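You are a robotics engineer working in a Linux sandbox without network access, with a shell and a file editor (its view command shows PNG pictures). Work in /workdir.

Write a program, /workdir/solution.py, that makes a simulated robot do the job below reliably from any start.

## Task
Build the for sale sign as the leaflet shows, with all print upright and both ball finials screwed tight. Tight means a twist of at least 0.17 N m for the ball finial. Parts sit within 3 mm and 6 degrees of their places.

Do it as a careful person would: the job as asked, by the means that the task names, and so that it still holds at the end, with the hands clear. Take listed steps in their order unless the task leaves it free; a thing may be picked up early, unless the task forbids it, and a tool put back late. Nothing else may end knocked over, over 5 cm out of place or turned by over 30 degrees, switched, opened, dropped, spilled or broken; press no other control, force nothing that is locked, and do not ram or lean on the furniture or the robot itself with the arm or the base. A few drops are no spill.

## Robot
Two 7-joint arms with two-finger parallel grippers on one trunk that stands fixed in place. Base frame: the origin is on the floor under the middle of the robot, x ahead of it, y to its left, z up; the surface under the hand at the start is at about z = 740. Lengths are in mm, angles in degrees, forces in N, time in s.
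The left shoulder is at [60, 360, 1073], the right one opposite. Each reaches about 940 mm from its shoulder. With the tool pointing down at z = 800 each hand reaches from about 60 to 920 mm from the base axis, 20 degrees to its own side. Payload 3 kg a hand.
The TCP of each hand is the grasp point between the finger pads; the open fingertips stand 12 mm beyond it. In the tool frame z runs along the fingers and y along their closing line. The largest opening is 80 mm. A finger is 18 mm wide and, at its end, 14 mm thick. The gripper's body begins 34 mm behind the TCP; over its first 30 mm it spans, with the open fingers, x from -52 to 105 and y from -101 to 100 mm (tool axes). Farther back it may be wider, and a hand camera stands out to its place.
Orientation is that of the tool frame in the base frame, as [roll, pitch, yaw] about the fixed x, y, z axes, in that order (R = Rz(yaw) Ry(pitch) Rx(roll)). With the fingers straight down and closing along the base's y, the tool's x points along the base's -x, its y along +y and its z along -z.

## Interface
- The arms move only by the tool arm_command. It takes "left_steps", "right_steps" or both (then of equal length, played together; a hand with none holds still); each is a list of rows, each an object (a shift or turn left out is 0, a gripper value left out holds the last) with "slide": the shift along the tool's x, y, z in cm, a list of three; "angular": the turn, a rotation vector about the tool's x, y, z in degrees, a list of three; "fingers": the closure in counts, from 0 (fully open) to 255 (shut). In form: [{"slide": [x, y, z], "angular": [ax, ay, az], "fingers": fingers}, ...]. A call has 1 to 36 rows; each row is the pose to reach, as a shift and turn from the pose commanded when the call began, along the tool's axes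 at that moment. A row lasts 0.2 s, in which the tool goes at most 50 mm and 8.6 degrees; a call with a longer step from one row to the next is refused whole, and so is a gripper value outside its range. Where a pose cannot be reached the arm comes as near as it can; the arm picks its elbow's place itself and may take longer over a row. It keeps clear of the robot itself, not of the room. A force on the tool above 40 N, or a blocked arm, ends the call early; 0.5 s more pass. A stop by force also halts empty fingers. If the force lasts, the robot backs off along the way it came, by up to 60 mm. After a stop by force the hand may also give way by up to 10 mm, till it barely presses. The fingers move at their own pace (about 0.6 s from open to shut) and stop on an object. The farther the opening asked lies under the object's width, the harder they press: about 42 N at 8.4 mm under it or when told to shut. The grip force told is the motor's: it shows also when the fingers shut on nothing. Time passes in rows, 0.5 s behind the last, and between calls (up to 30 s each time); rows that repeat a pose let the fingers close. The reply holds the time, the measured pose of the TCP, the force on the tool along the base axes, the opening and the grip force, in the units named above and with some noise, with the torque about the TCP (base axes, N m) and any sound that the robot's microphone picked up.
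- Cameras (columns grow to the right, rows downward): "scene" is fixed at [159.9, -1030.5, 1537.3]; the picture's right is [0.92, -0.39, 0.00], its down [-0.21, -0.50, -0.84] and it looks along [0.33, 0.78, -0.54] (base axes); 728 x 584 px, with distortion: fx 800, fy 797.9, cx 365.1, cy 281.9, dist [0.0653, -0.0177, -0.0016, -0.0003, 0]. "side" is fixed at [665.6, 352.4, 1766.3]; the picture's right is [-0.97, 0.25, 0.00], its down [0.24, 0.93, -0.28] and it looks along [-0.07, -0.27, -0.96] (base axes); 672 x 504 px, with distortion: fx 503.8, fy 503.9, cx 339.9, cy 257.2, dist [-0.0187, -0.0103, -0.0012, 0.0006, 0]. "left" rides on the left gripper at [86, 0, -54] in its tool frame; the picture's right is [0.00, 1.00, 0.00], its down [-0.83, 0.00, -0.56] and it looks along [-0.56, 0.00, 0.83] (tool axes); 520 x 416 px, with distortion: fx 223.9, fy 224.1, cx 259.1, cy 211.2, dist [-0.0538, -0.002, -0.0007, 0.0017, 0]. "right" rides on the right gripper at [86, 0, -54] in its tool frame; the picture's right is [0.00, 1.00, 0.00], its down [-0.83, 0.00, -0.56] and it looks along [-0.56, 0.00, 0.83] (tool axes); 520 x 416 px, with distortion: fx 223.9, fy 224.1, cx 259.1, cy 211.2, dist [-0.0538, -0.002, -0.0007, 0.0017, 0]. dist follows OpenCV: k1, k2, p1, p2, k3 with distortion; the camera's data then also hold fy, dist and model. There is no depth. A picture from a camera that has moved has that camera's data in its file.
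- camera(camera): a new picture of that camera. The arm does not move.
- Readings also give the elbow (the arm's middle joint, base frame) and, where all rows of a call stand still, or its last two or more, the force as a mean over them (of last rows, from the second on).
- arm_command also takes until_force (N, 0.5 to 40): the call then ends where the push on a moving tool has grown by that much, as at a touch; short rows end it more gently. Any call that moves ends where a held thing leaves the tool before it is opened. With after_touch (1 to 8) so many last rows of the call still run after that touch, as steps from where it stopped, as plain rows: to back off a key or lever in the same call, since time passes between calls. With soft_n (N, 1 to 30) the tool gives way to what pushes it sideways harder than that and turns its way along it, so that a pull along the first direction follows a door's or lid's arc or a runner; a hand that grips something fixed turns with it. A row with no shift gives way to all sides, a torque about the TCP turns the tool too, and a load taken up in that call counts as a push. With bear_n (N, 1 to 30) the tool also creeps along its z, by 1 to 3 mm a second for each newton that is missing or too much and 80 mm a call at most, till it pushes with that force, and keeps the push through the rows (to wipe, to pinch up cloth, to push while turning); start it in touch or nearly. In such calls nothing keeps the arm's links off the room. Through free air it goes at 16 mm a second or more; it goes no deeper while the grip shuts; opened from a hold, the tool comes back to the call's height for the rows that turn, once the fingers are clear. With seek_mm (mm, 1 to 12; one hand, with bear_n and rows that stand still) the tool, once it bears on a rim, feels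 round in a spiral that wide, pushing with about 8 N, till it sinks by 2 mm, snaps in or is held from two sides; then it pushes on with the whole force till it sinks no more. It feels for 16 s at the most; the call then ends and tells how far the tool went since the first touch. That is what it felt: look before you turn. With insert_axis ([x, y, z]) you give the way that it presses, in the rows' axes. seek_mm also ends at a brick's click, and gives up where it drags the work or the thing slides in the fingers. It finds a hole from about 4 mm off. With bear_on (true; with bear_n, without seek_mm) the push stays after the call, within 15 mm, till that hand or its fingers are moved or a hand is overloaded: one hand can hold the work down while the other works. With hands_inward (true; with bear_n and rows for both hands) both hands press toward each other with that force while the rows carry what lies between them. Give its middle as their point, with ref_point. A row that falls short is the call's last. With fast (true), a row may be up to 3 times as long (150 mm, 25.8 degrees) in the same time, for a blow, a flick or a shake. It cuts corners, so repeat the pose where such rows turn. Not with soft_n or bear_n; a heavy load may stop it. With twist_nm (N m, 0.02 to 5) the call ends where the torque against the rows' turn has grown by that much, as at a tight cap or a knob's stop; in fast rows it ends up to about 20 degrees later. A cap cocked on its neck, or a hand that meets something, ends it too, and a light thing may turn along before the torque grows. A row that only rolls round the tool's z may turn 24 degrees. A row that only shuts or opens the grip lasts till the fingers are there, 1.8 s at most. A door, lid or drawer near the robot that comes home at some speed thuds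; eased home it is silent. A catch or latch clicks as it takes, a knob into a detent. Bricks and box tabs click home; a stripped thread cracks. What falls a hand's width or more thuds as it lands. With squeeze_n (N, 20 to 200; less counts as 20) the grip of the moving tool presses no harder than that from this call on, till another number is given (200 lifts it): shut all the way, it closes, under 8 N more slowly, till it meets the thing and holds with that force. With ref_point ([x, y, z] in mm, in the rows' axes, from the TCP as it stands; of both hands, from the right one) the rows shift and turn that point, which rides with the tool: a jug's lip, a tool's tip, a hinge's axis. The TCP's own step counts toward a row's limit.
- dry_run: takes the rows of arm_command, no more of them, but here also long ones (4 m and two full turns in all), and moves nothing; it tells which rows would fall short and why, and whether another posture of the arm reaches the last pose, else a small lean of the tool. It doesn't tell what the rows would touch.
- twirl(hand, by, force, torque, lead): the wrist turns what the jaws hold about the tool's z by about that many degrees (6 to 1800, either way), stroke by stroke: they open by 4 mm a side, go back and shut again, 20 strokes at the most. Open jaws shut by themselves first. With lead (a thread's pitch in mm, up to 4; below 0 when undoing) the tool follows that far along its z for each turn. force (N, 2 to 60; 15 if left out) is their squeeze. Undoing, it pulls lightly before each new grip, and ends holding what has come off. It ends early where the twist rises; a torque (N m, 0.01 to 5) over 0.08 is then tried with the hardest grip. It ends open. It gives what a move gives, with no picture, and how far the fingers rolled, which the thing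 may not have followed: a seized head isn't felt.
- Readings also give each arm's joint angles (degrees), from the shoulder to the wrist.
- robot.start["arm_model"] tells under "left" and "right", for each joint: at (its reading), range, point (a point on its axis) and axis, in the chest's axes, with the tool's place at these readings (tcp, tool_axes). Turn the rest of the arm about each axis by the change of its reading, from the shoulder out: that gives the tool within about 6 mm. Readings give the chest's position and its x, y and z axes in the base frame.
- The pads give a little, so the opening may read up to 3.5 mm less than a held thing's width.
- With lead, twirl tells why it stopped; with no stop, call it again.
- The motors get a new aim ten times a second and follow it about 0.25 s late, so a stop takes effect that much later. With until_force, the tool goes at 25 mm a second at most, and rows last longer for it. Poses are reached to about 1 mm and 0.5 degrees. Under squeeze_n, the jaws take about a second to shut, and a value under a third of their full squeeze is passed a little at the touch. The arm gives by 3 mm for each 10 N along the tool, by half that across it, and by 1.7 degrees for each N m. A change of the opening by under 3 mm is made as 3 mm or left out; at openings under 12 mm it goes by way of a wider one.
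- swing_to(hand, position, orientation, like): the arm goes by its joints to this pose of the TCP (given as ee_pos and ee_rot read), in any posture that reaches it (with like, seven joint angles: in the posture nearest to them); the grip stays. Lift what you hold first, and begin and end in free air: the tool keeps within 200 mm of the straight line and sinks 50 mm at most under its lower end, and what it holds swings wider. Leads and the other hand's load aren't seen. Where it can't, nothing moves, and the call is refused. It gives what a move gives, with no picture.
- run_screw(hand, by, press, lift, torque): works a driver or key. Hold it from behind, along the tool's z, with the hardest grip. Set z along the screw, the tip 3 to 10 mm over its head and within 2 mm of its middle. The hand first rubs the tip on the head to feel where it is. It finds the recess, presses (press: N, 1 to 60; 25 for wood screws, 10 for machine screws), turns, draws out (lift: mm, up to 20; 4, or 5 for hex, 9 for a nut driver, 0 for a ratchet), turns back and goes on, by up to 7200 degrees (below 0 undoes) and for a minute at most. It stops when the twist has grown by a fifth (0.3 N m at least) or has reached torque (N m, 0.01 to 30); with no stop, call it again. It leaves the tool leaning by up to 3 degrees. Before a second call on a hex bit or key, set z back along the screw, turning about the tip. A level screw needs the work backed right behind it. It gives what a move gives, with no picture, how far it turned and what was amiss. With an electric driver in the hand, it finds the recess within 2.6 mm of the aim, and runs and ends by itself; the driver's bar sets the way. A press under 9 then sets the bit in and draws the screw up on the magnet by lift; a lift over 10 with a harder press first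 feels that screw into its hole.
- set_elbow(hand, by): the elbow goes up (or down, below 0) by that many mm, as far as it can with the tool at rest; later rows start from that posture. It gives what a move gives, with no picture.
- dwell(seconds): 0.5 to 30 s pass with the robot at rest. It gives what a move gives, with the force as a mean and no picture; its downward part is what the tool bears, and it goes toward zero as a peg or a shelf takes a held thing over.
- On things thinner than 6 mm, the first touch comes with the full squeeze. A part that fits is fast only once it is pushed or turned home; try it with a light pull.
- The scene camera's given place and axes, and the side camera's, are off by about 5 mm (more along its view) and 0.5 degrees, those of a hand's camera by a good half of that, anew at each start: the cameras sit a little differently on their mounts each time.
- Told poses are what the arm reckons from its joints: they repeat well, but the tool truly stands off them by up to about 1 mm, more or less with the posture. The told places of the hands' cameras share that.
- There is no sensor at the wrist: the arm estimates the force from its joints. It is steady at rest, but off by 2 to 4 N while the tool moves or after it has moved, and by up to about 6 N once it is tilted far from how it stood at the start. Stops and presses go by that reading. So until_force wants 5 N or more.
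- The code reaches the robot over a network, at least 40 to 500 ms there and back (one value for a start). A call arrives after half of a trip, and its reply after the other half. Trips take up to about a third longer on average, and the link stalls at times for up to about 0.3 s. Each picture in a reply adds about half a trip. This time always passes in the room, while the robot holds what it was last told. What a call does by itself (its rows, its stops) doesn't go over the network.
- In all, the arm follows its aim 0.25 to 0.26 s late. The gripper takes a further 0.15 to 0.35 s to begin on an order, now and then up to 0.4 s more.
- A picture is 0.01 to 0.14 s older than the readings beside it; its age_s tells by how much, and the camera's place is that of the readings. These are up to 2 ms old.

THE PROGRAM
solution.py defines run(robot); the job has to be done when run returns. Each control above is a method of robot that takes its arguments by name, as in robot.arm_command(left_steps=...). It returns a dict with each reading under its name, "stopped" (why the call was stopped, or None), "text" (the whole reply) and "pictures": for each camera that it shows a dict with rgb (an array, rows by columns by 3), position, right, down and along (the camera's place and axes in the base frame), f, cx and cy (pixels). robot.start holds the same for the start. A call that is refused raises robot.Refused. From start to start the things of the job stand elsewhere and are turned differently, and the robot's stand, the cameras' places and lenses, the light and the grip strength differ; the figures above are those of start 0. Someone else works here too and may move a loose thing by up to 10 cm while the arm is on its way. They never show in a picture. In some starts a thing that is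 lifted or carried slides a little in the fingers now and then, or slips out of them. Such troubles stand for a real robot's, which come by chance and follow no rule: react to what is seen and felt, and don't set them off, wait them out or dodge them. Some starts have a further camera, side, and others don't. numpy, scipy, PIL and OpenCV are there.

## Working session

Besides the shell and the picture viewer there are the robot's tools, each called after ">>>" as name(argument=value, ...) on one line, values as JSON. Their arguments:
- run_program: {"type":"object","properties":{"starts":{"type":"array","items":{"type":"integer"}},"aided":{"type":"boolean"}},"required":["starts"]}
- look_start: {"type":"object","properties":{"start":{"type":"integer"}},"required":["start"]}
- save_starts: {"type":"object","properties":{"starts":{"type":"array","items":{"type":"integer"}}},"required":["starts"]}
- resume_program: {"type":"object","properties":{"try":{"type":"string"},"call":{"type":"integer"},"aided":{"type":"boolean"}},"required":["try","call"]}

Start 0 reads:
time: 0.0
left_ee_pos: [502.7, 345.8, 1003.5]
left_ee_rot: [180.0, 0.0, -179.9]
left_wrist_force: [0.0, 0.0, 0.0]
left_ft_torque: [0.0, 0.0, 0.0]
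left_opening: 80.0
left_gripper_force: 0.1
left_joint angles: [1.4, -12.7, 0.5, 143.6, 0.1, 49.1, 1.8]
left_elbow: [70.9, 359.0, 1398.9]
right_ee_pos: [606.2, -115.4, 1063.2]
right_ee_rot: [180.0, 0.0, -180.0]
right_wrist_force: [0.0, 0.0, 0.0]
right_ft_torque: [0.0, 0.0, 0.0]
right_opening: 80.0
right_gripper_force: 0.1
right_joint angles: [18.7, 9.1, 5.7, 108.1, -1.0, 62.8, 24.8]
right_elbow: [182.0, -310.0, 1372.1]
chest position: [-0.1, -0.0, 1073.2]
chest axes: [[1.0, 0.0004, 0.0], [-0.0004, 1.0, 0.0], [0.0, 0.0, 1.0]]
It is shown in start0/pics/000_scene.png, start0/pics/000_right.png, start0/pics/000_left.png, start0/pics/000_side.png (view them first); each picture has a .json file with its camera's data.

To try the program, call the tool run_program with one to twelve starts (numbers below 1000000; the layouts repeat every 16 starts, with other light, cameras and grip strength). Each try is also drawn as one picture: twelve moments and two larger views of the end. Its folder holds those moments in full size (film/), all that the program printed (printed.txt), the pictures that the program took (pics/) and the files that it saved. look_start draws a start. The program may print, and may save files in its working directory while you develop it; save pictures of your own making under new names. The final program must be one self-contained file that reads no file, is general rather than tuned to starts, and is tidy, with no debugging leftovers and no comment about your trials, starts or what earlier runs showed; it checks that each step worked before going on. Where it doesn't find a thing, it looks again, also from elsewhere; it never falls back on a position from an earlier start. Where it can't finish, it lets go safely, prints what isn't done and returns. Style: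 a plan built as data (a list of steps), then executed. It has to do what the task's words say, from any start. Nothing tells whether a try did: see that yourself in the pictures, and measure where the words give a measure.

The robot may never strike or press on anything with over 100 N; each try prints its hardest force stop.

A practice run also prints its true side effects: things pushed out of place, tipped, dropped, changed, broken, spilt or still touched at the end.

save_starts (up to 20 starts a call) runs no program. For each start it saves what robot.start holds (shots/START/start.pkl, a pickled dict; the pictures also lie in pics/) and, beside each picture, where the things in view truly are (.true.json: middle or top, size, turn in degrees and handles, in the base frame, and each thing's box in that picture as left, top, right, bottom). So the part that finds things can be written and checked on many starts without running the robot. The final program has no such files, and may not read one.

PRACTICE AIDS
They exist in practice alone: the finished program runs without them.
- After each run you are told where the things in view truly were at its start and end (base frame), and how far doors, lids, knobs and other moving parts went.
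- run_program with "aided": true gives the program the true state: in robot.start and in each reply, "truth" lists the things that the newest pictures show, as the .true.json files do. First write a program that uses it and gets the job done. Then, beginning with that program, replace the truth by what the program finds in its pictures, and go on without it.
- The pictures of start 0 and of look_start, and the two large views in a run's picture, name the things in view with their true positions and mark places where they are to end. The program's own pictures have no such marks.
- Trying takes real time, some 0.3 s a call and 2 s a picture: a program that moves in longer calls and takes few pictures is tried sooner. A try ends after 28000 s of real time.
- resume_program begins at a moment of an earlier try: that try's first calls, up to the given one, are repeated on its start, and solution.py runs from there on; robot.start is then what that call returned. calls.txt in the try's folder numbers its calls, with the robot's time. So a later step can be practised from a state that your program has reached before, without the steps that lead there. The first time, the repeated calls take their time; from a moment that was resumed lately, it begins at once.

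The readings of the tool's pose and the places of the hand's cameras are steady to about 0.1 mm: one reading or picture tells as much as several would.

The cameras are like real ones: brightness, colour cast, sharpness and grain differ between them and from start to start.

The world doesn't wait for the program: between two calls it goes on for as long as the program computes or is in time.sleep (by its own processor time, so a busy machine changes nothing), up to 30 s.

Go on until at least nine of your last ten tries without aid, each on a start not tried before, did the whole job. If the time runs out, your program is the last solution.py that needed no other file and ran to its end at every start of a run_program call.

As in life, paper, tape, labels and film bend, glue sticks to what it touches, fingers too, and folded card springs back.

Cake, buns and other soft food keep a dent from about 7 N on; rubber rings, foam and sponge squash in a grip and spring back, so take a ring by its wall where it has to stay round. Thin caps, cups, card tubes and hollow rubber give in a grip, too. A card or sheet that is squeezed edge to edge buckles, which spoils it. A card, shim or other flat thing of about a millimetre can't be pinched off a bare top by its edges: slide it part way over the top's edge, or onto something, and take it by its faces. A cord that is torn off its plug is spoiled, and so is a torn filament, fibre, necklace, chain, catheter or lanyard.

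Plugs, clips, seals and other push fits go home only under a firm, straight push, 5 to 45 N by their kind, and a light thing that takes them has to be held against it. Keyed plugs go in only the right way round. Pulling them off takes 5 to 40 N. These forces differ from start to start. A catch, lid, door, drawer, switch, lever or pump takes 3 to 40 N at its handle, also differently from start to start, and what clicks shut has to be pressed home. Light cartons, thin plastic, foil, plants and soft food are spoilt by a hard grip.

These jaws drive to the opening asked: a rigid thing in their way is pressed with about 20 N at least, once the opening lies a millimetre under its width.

```bash
cd /workdir; ls -laR . | head -60; cat start0/pics/*.json; nproc; free -g; python3 -c "import cv2, numpy, scipy, PIL; print(cv2.__version__, numpy.__version__, scipy.__version__)"
```

```text
.:
total 16
drwxr-xr-x  4 agent agent 4096 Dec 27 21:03 .
drwxr-xr-x 22 root  root  4096 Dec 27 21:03 ..
drwxr-xr-x  2 agent agent 4096 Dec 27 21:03 pics
drwxr-xr-x  3 agent agent 4096 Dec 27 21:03 start0

./pics:
total 8
drwxr-xr-x 2 agent agent 4096 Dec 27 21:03 .
drwxr-xr-x 4 agent agent 4096 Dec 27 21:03 ..

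./start0:
total 12
drwxr-xr-x 3 agent agent 4096 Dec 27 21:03 .
drwxr-xr-x 4 agent agent 4096 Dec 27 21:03 ..
drwxr-xr-x 2 agent agent 4096 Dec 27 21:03 pics

./start0/pics:
total 1680
drwxr-xr-x 2 agent agent   4096 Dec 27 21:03 .
drwxr-xr-x 3 agent agent   4096 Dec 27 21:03 ..
-rw-r--r-- 1 agent agent    269 Jan  1  1970 000_left.json
-rw-r--r-- 1 agent agent 278180 Jan  1  1970 000_left.png
-rw-r--r-- 1 agent agent    274 Jan  1  1970 000_right.json
-rw-r--r-- 1 agent agent 295491 Jan  1  1970 000_right.png
-rw-r--r-- 1 agent agent    278 Jan  1  1970 000_scene.json
-rw-r--r-- 1 agent agent 586266 Jan  1  1970 000_scene.png
-rw-r--r-- 1 agent agent    276 Jan  1  1970 000_side.json
-rw-r--r-- 1 agent agent 528219 Jan  1  1970 000_side.png
{"position": [416.6, 344.8, 1056.9], "right": [0.0009, 1.0, 0.0006], "down": [0.8279, -0.001, 0.5608], "along": [0.5608, -0.0, -0.8279], "f": 223.9, "cx": 259.1, "cy": 211.2, "fy": 224.1, "dist": [-0.0538, -0.002, -0.0007, 0.0017, 0], "model": "radial", "age_s": 0.016}{"position": [519.6, -115.1, 1116.9], "right": [0.0011, 1.0, 0.0005], "down": [0.8276, -0.0013, 0.5614], "along": [0.5614, -0.0003, -0.8276], "f": 223.9, "cx": 259.1, "cy": 211.2, "fy": 224.1, "dist": [-0.0538, -0.002, -0.0007, 0.0017, 0], "model": "radial", "age_s": 0.016}{"position": [159.9, -1030.5, 1537.3], "right": [0.9207, -0.3904, 0.0], "down": [-0.2099, -0.4951, -0.8431], "along": [0.3291, 0.7762, -0.5378], "f": 800.0, "cx": 365.1, "cy": 281.9, "fy": 797.9, "dist": [0.0653, -0.0177, -0.0016, -0.0003, 0], "model": "radial", "age_s": 0.026}{"position": [665.6, 352.4, 1766.3], "right": [-0.9672, 0.2541, 0.0], "down": [0.2442, 0.9292, -0.2773], "along": [-0.0705, -0.2682, -0.9608], "f": 503.8, "cx": 339.9, "cy": 257.2, "fy": 503.9, "dist": [-0.0187, -0.0103, -0.0012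, 0.0006, 0], "model": "radial", "age_s": 0.038}2
               total        used        free      shared  buff/cache   available
Mem:               3           0           3           0           0           3
Swap:              0           0           0
4.12.0 2.3.5 1.16.1
```

View /workdir/start0/pics/000_scene.png

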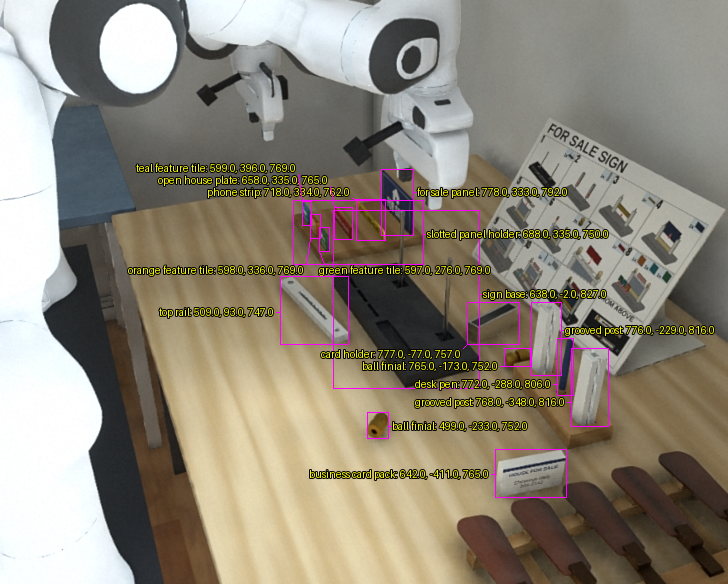

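View /workdir/start0/pics/000_right.png

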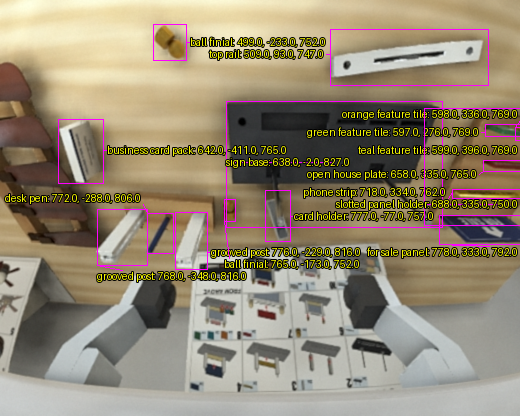

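View /workdir/start0/pics/000_left.png

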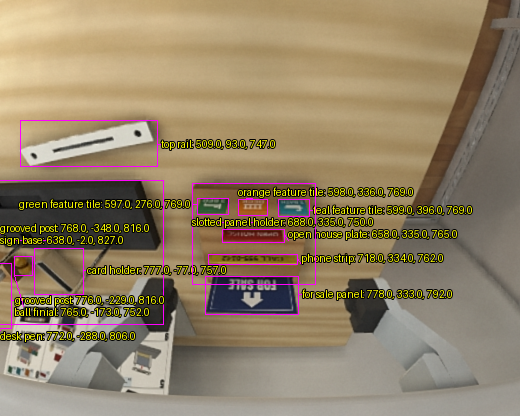

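View /workdir/start0/pics/000_side.png

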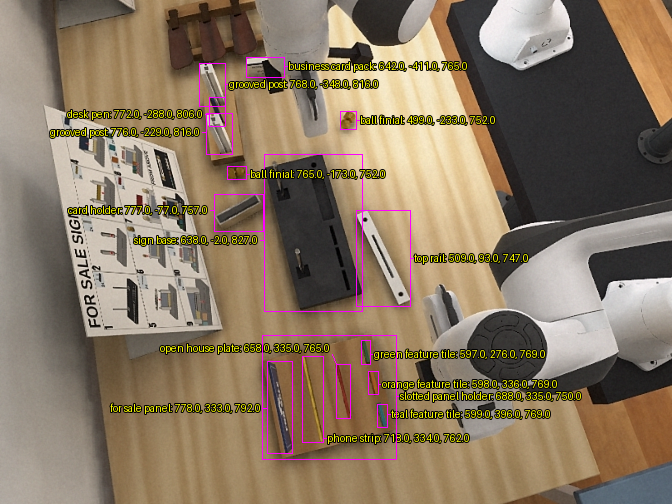

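>>> save_starts(starts=[0,1,2,3,4,5,6,7,8,9,10,11,12,13,14,15])

```text
shots/0: start.pkl, pics/000_scene.true.json, pics/000_right.true.json, pics/000_left.true.json, pics/000_side.true.json
shots/1: start.pkl, pics/000_scene.true.json, pics/000_right.true.json, pics/000_left.true.json, pics/000_side.true.json
shots/2: start.pkl, pics/000_scene.true.json, pics/000_right.true.json, pics/000_left.true.json, pics/000_side.true.json
shots/3: start.pkl, pics/000_scene.true.json, pics/000_right.true.json, pics/000_left.true.json, pics/000_side.true.json
shots/4: start.pkl, pics/000_scene.true.json, pics/000_right.true.json, pics/000_left.true.json, pics/000_side.true.json
shots/5: start.pkl, pics/000_scene.true.json, pics/000_right.true.json, pics/000_left.true.json, pics/000_side.true.json
shots/6: start.pkl, pics/000_scene.true.json, pics/000_right.true.json, pics/000_left.true.json, pics/000_side.true.json
shots/7: start.pkl, pics/000_scene.true.json, pics/000_right.true.json, pics/000_left.true.json, pics/000_side.true.json
shots/8: start.pkl, pics/000_scene.true.json, pics/000_right.true.json, pics/000_left.true.json, pics/000_side.true.json
shots/9: start.pkl, pics/000_scene.true.json, pics/000_right.true.json, pics/000_left.true.json, pics/000_side.true.json
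shots/10: start.pkl, pics/000_scene.true.json, pics/000_right.true.json, pics/000_left.true.json, pics/000_side.true.json
shots/11: start.pkl, pics/000_scene.true.json, pics/000_right.true.json, pics/000_left.true.json, pics/000_side.true.json
shots/12: start.pkl, pics/000_scene.true.json, pics/000_right.true.json, pics/000_left.true.json, pics/000_side.true.json
shots/13: start.pkl, pics/000_scene.true.json, pics/000_right.true.json, pics/000_left.true.json, pics/000_side.true.json
shots/14: start.pkl, pics/000_scene.true.json, pics/000_right.true.json, pics/000_left.true.json, pics/000_side.true.json
shots/15: start.pkl, pics/000_scene.true.json, pics/000_right.true.json, pics/000_left.true.json, pics/000_side.true.json
```

>>> look_start(start=1)

```text
time: 0.0
left_ee_pos: [474.4, 221.1, 1092.7]
left_ee_rot: [180.0, 0.0, -180.0]
left_wrist_force: [0.0, 0.0, 0.0]
left_ft_torque: [0.0, 0.0, 0.0]
left_opening: 80.0
left_gripper_force: 0.0
left_joint angles: [9.5, -20.3, 8.3, 136.7, 3.2, 63.4, 15.9]
left_elbow: [24.9, 354.0, 1397.9]
right_ee_pos: [512.5, -226.2, 1082.3]
right_ee_rot: [-180.0, 0.0, -180.0]
right_wrist_force: [0.0, 0.0, 0.0]
right_ft_torque: [0.0, 0.0, 0.0]
right_opening: 80.0
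right_gripper_force: 0.0
right_joint angles: [8.8, -13.5, 7.2, 131.8, 1.9, 61.6, 15.0]
right_elbow: [63.9, -349.1, 1399.1]
chest position: [0.1, -0.0, 1072.9]
chest axes: [[1.0, 0.0004, 0.0], [-0.0004, 1.0, 0.0], [0.0, 0.0, 1.0]]
pictures: runs/002_start1/pics/000_scene.png, runs/002_start1/pics/000_right.png, runs/002_start1/pics/000_left.png, runs/002_start1/pics/000_side.png
```

```bash
cd /workdir; ls -R runs shots/0 | head -50; python3 -c "
import json,pickle
d=json.load(open('shots/0/pics/000_side.true.json'))
print(type(d))
for t in (d if isinstance(d,list) else d.items()): print(t)
s=pickle.load(open('shots/0/start.pkl','rb'))
for k,v in s.items():
    if k!='pictures': print(k,':',v)
print({k:{a:(b.shape if a=='rgb' else b) for a,b in v.items()} for k,v in s['pictures'].items()})
"
```

```text
runs:
002_start1

runs/002_start1:
pics

runs/002_start1/pics:
000_left.json
000_left.png
000_right.json
000_right.png
000_scene.json
000_scene.png
000_side.json
000_side.png

shots/0:
pics
start.pkl

shots/0/pics:
000_left.json
000_left.png
000_left.true.json
000_right.json
000_right.png
000_right.true.json
000_scene.json
000_scene.png
000_scene.true.json
000_side.json
000_side.png
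000_side.true.json
<class 'dict'>
('time_s', 0.0)
('things', [{'name': 'sign base', 'centre': [638.0, -2.0, 827.0], 'size': [320.0, 130.0, 174.0], 'yaw': -90.0, 'tilt': 0, 'foot_top_z': [740.0, 914.0], 'box': [264, 154, 362, 311]}, {'name': 'phone strip', 'centre': [718.0, 334.0, 762.0], 'size': [160.0, 4.0, 32.0], 'yaw': -91.0, 'tilt': 0, 'foot_top_z': [746.0, 778.0], 'box': [302, 356, 323, 442]}, {'name': 'for sale panel', 'centre': [778.0, 333.0, 792.0], 'size': [160.0, 4.0, 92.0], 'yaw': -91.0, 'tilt': 0, 'foot_top_z': [746.0, 838.0], 'box': [267, 361, 292, 453]}, {'name': 'open house plate', 'centre': [658.0, 335.0, 765.0], 'size': [100.0, 4.0, 38.0], 'yaw': -91.0, 'tilt': 0, 'foot_top_z': [746.0, 784.0], 'box': [336, 364, 350, 418]}, {'name': 'green feature tile', 'centre': [597.0, 276.0, 769.0], 'size': [42.0, 6.0, 46.0], 'yaw': -91.0, 'tilt': 0, 'foot_top_z': [746.0, 792.0], 'box': [361, 340, 370, 364]}, {'name': 'teal feature tile', 'centre': [599.0, 396.0, 769.0], 'size': [42.0, 6.0, 46.0], 'yaw': -91.0, 'tilt': 0, 'foot_top_z': [746.0, 792.0], 'box': [377, 404, 387, 427]}, {'name': 'orange feature tile', 'centre': [598.0, 336.0, 769.0], 'size': [42.0, 6.0, 46.0], 'yaw': -91.0, 'tilt': 0, 'foot_top_z': [746.0, 792.0], 'box': [368, 371, 378, 394]}, {'name': 'grooved post', 'centre': [776.0, -229.0, 816.0], 'size': [24.0, 24.0, 133.0], 'yaw': -94.0, 'tilt': 0, 'foot_top_z': [750.0, 883.0], 'box': [206, 113, 232, 154]}, {'name': 'grooved post', 'centre': [768.0, -348.0, 816.0], 'size': [24.0, 24.0, 133.0], 'yaw': -94.0, 'tilt': 0, 'foot_top_z': [750.0, 883.0], 'box': [199, 63, 225, 106]}, {'name': 'top rail', 'centre': [509.0, 93.0, 747.0], 'size': [212.0, 26.0, 14.0], 'yaw': -81.0, 'tilt': 0, 'foot_top_z': [740.0, 754.0], 'box': [356, 210, 410, 306]}, {'name': 'card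 holder', 'centre': [777.0, -77.0, 757.0], 'size': [99.0, 24.0, 34.0], 'yaw': 16.0, 'tilt': 0, 'foot_top_z': [740.0, 774.0], 'box': [214, 194, 263, 231]}, {'name': 'business card pack', 'centre': [642.0, -411.0, 765.0], 'size': [89.0, 15.0, 51.0], 'yaw': -8.0, 'tilt': 0, 'foot_top_z': [740.0, 791.0], 'box': [246, 57, 284, 77]}, {'name': 'desk pen', 'centre': [772.0, -288.0, 806.0], 'size': [11.0, 11.0, 120.0], 'yaw': -94.0, 'tilt': 0, 'foot_top_z': [746.0, 866.0], 'box': [209, 97, 225, 126]}, {'name': 'ball finial', 'centre': [499.0, -233.0, 752.0], 'size': [24.0, 24.0, 39.0], 'yaw': 46.0, 'tilt': 92, 'foot_top_z': [739.0, 765.0], 'box': [340, 111, 356, 129]}, {'name': 'ball finial', 'centre': [765.0, -173.0, 752.0], 'size': [24.0, 24.0, 39.0], 'yaw': 178.0, 'tilt': 92, 'foot_top_z': [739.0, 765.0], 'box': [227, 166, 246, 179]}, {'name': 'slotted panel holder', 'centre': [688.0, 335.0, 750.0], 'size': [185.0, 220.0, 20.0], 'yaw': -91.0, 'tilt': 0, 'foot_top_z': [740.0, 760.0], 'box': [262, 335, 396, 459]}])
stopped : None
text : time: 0.0
left_ee_pos: [502.7, 345.8, 1003.5]
left_ee_rot: [180.0, 0.0, -179.9]
left_wrist_force: [0.0, 0.0, 0.0]
left_ft_torque: [0.0, 0.0, 0.0]
left_opening: 80.0
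left_gripper_force: 0.1
left_joint angles: [1.4, -12.7, 0.5, 143.6, 0.1, 49.1, 1.8]
left_elbow: [70.9, 359.0, 1398.9]
right_ee_pos: [606.2, -115.4, 1063.2]
right_ee_rot: [180.0, 0.0, -180.0]
right_wrist_force: [0.0, 0.0, 0.0]
right_ft_torque: [0.0, 0.0, 0.0]
right_opening: 80.0
right_gripper_force: 0.1
right_joint angles: [18.7, 9.1, 5.7, 108.1, -1.0, 62.8, 24.8]
right_elbow: [182.0, -310.0, 1372.1]
chest position: [-0.1, -0.0, 1073.2]
chest axes: [[1.0, 0.0004, 0.0], [-0.0004, 1.0, 0.0], [0.0, 0.0, 1.0]]
time : 0.0
left_ee_pos : [502.7, 345.8, 1003.5]
left_ee_rot : [180.0, 0.0, -179.9]
left_wrist_force : [0.0, 0.0, 0.0]
left_ft_torque : [0.0, 0.0, 0.0]
left_opening : 80.0
left_gripper_force : 0.1
left_joint angles : [1.4, -12.7, 0.5, 143.6, 0.1, 49.1, 1.8]
left_elbow : [70.9, 359.0, 1398.9]
right_ee_pos : [606.2, -115.4, 1063.2]
right_ee_rot : [180.0, 0.0, -180.0]
right_wrist_force : [0.0, 0.0, 0.0]
right_ft_torque : [0.0, 0.0, 0.0]
right_opening : 80.0
right_gripper_force : 0.1
right_joint angles : [18.7, 9.1, 5.7, 108.1, -1.0, 62.8, 24.8]
right_elbow : [182.0, -310.0, 1372.1]
chest position : [-0.1, -0.0, 1073.2]
chest axes : [[1.0, 0.0004, 0.0], [-0.0004, 1.0, 0.0], [0.0, 0.0, 1.0]]
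arm_model : {'left': {'at': [1.41, -12.72, 0.46, 143.62, 0.14, 49.15, 1.81], 'range': [[-164.0, 164.0], [-99.0, 99.0], [-164.0, 164.0], [6.0, 174.0], [-164.0, 164.0], [-33.0, 179.0], [-209.0, 119.0]], 'point': [[60.0, 360.0, 0.0], [60.0, 360.0, 0.0], [-9.6, 361.7, 308.2], [70.8, 359.1, 326.4], [415.0, 348.2, 137.4], [415.0, 348.2, 137.4], [502.9, 345.5, 30.3]], 'axis': [[0.0, 0.0, -1.0], [0.0247, 0.9997, 0.0], [0.2202, -0.0054, -0.9754], [0.0325, 0.9995, 0.0018], [-0.7556, 0.0234, 0.6546], [0.0309, 0.9995, 0.0], [0.0007, 0.0, 1.0]], 'slides': [False, False, False, False, False, False, False], 'tcp': [502.8, 345.5, -69.7], 'tool_axes': [[-1.0, -0.0006, 0.0007], [-0.0006, 1.0, 0.0], [-0.0007, 0.0, -1.0]]}, 'right': {'at': [18.7, 9.09, 5.7, 108.11, -1.01, 62.84, 24.77], 'range': [[-164.0, 164.0], [-99.0, 99.0], [-164.0, 164.0], [6.0, 174.0], [-164.0, 164.0], [-33.0, 179.0], [-209.0, 119.0]], 'point': [[60.0, -360.0, 0.0], [60.0, -360.0, 0.0], [107.3, -344.0, 312.0], [181.5, -310.2, 299.1], [526.4, -152.5, 197.2], [526.4, -152.5, 197.2], [606.3, -115.6, 90.2]], 'axis': [[0.0, 0.0, 1.0], [-0.3206, 0.9472, 0.0], [0.1497, 0.0507, 0.9874], [-0.4119, 0.9111, 0.0157], [0.8077, 0.3731, -0.4565], [-0.4193, 0.9078, 0.0], [-0.0001, 0.0, -1.0]], 'slides': [False, False, False, False, False, False, False], 'tcp': [606.3, -115.6, -9.8], 'tool_axes': [[-1.0, -0.0004, 0.0001], [-0.0004, 1.0, 0.0], [-0.0001, 0.0, -1.0]]}}
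{'scene': {'position': array([  159.9, -1030.5,  1537.3]), 'right': array([ 0.9207, -0.3904,  0.    ]), 'down': array([-0.2099, -0.4951, -0.8431]), 'along': array([ 0.3291,  0.7762, -0.5378]), 'f': 800.0, 'cx': 365.1, 'cy': 281.9, 'fy': 797.9, 'dist': array([ 0.0653, -0.0177, -0.0016, -0.0003,  0.    ]), 'model': 'radial', 'age_s': 0.026, 'rgb': (584, 728, 3)}, 'right': {'position': array([ 519.6, -115.1, 1116.9]), 'right': array([1.1e-03, 1.0e+00, 5.0e-04]), 'down': array([ 0.8276, -0.0013,  0.5614]), 'along': array([ 5.614e-01, -3.000e-04, -8.276e-01]), 'f': 223.9, 'cx': 259.1, 'cy': 211.2, 'fy': 224.1, 'dist': array([-0.0538, -0.002 , -0.0007,  0.0017,  0.    ]), 'model': 'radial', 'age_s': 0.016, 'rgb': (416, 520, 3)}, 'left': {'position': array([ 416.6,  344.8, 1056.9]), 'right': array([9.e-04, 1.e+00, 6.e-04]), 'down': array([ 0.8279, -0.001 ,  0.5608]), 'along': array([ 0.5608, -0.    , -0.8279]), 'f': 223.9, 'cx': 259.1, 'cy': 211.2, 'fy': 224.1, 'dist': array([-0.0538, -0.002 , -0.0007,  0.0017,  0.    ]), 'model': 'radial', 'age_s': 0.016, 'rgb': (416, 520, 3)}, 'side': {'position': array([ 665.6,  352.4, 1766.3]), 'right': array([-0.9672,  0.2541,  0.    ]), 'down': array([ 0.2442,  0.9292, -0.2773]), 'along': array([-0.0705, -0.2682, -0.9608]), 'f': 503.8, 'cx': 339.9, 'cy': 257.2, 'fy': 503.9, 'dist': array([-0.0187, -0.0103, -0.0012,  0.0006,  0.    ]), 'model': 'radial', 'age_s': 0.038, 'rgb': (504, 672, 3)}}
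```

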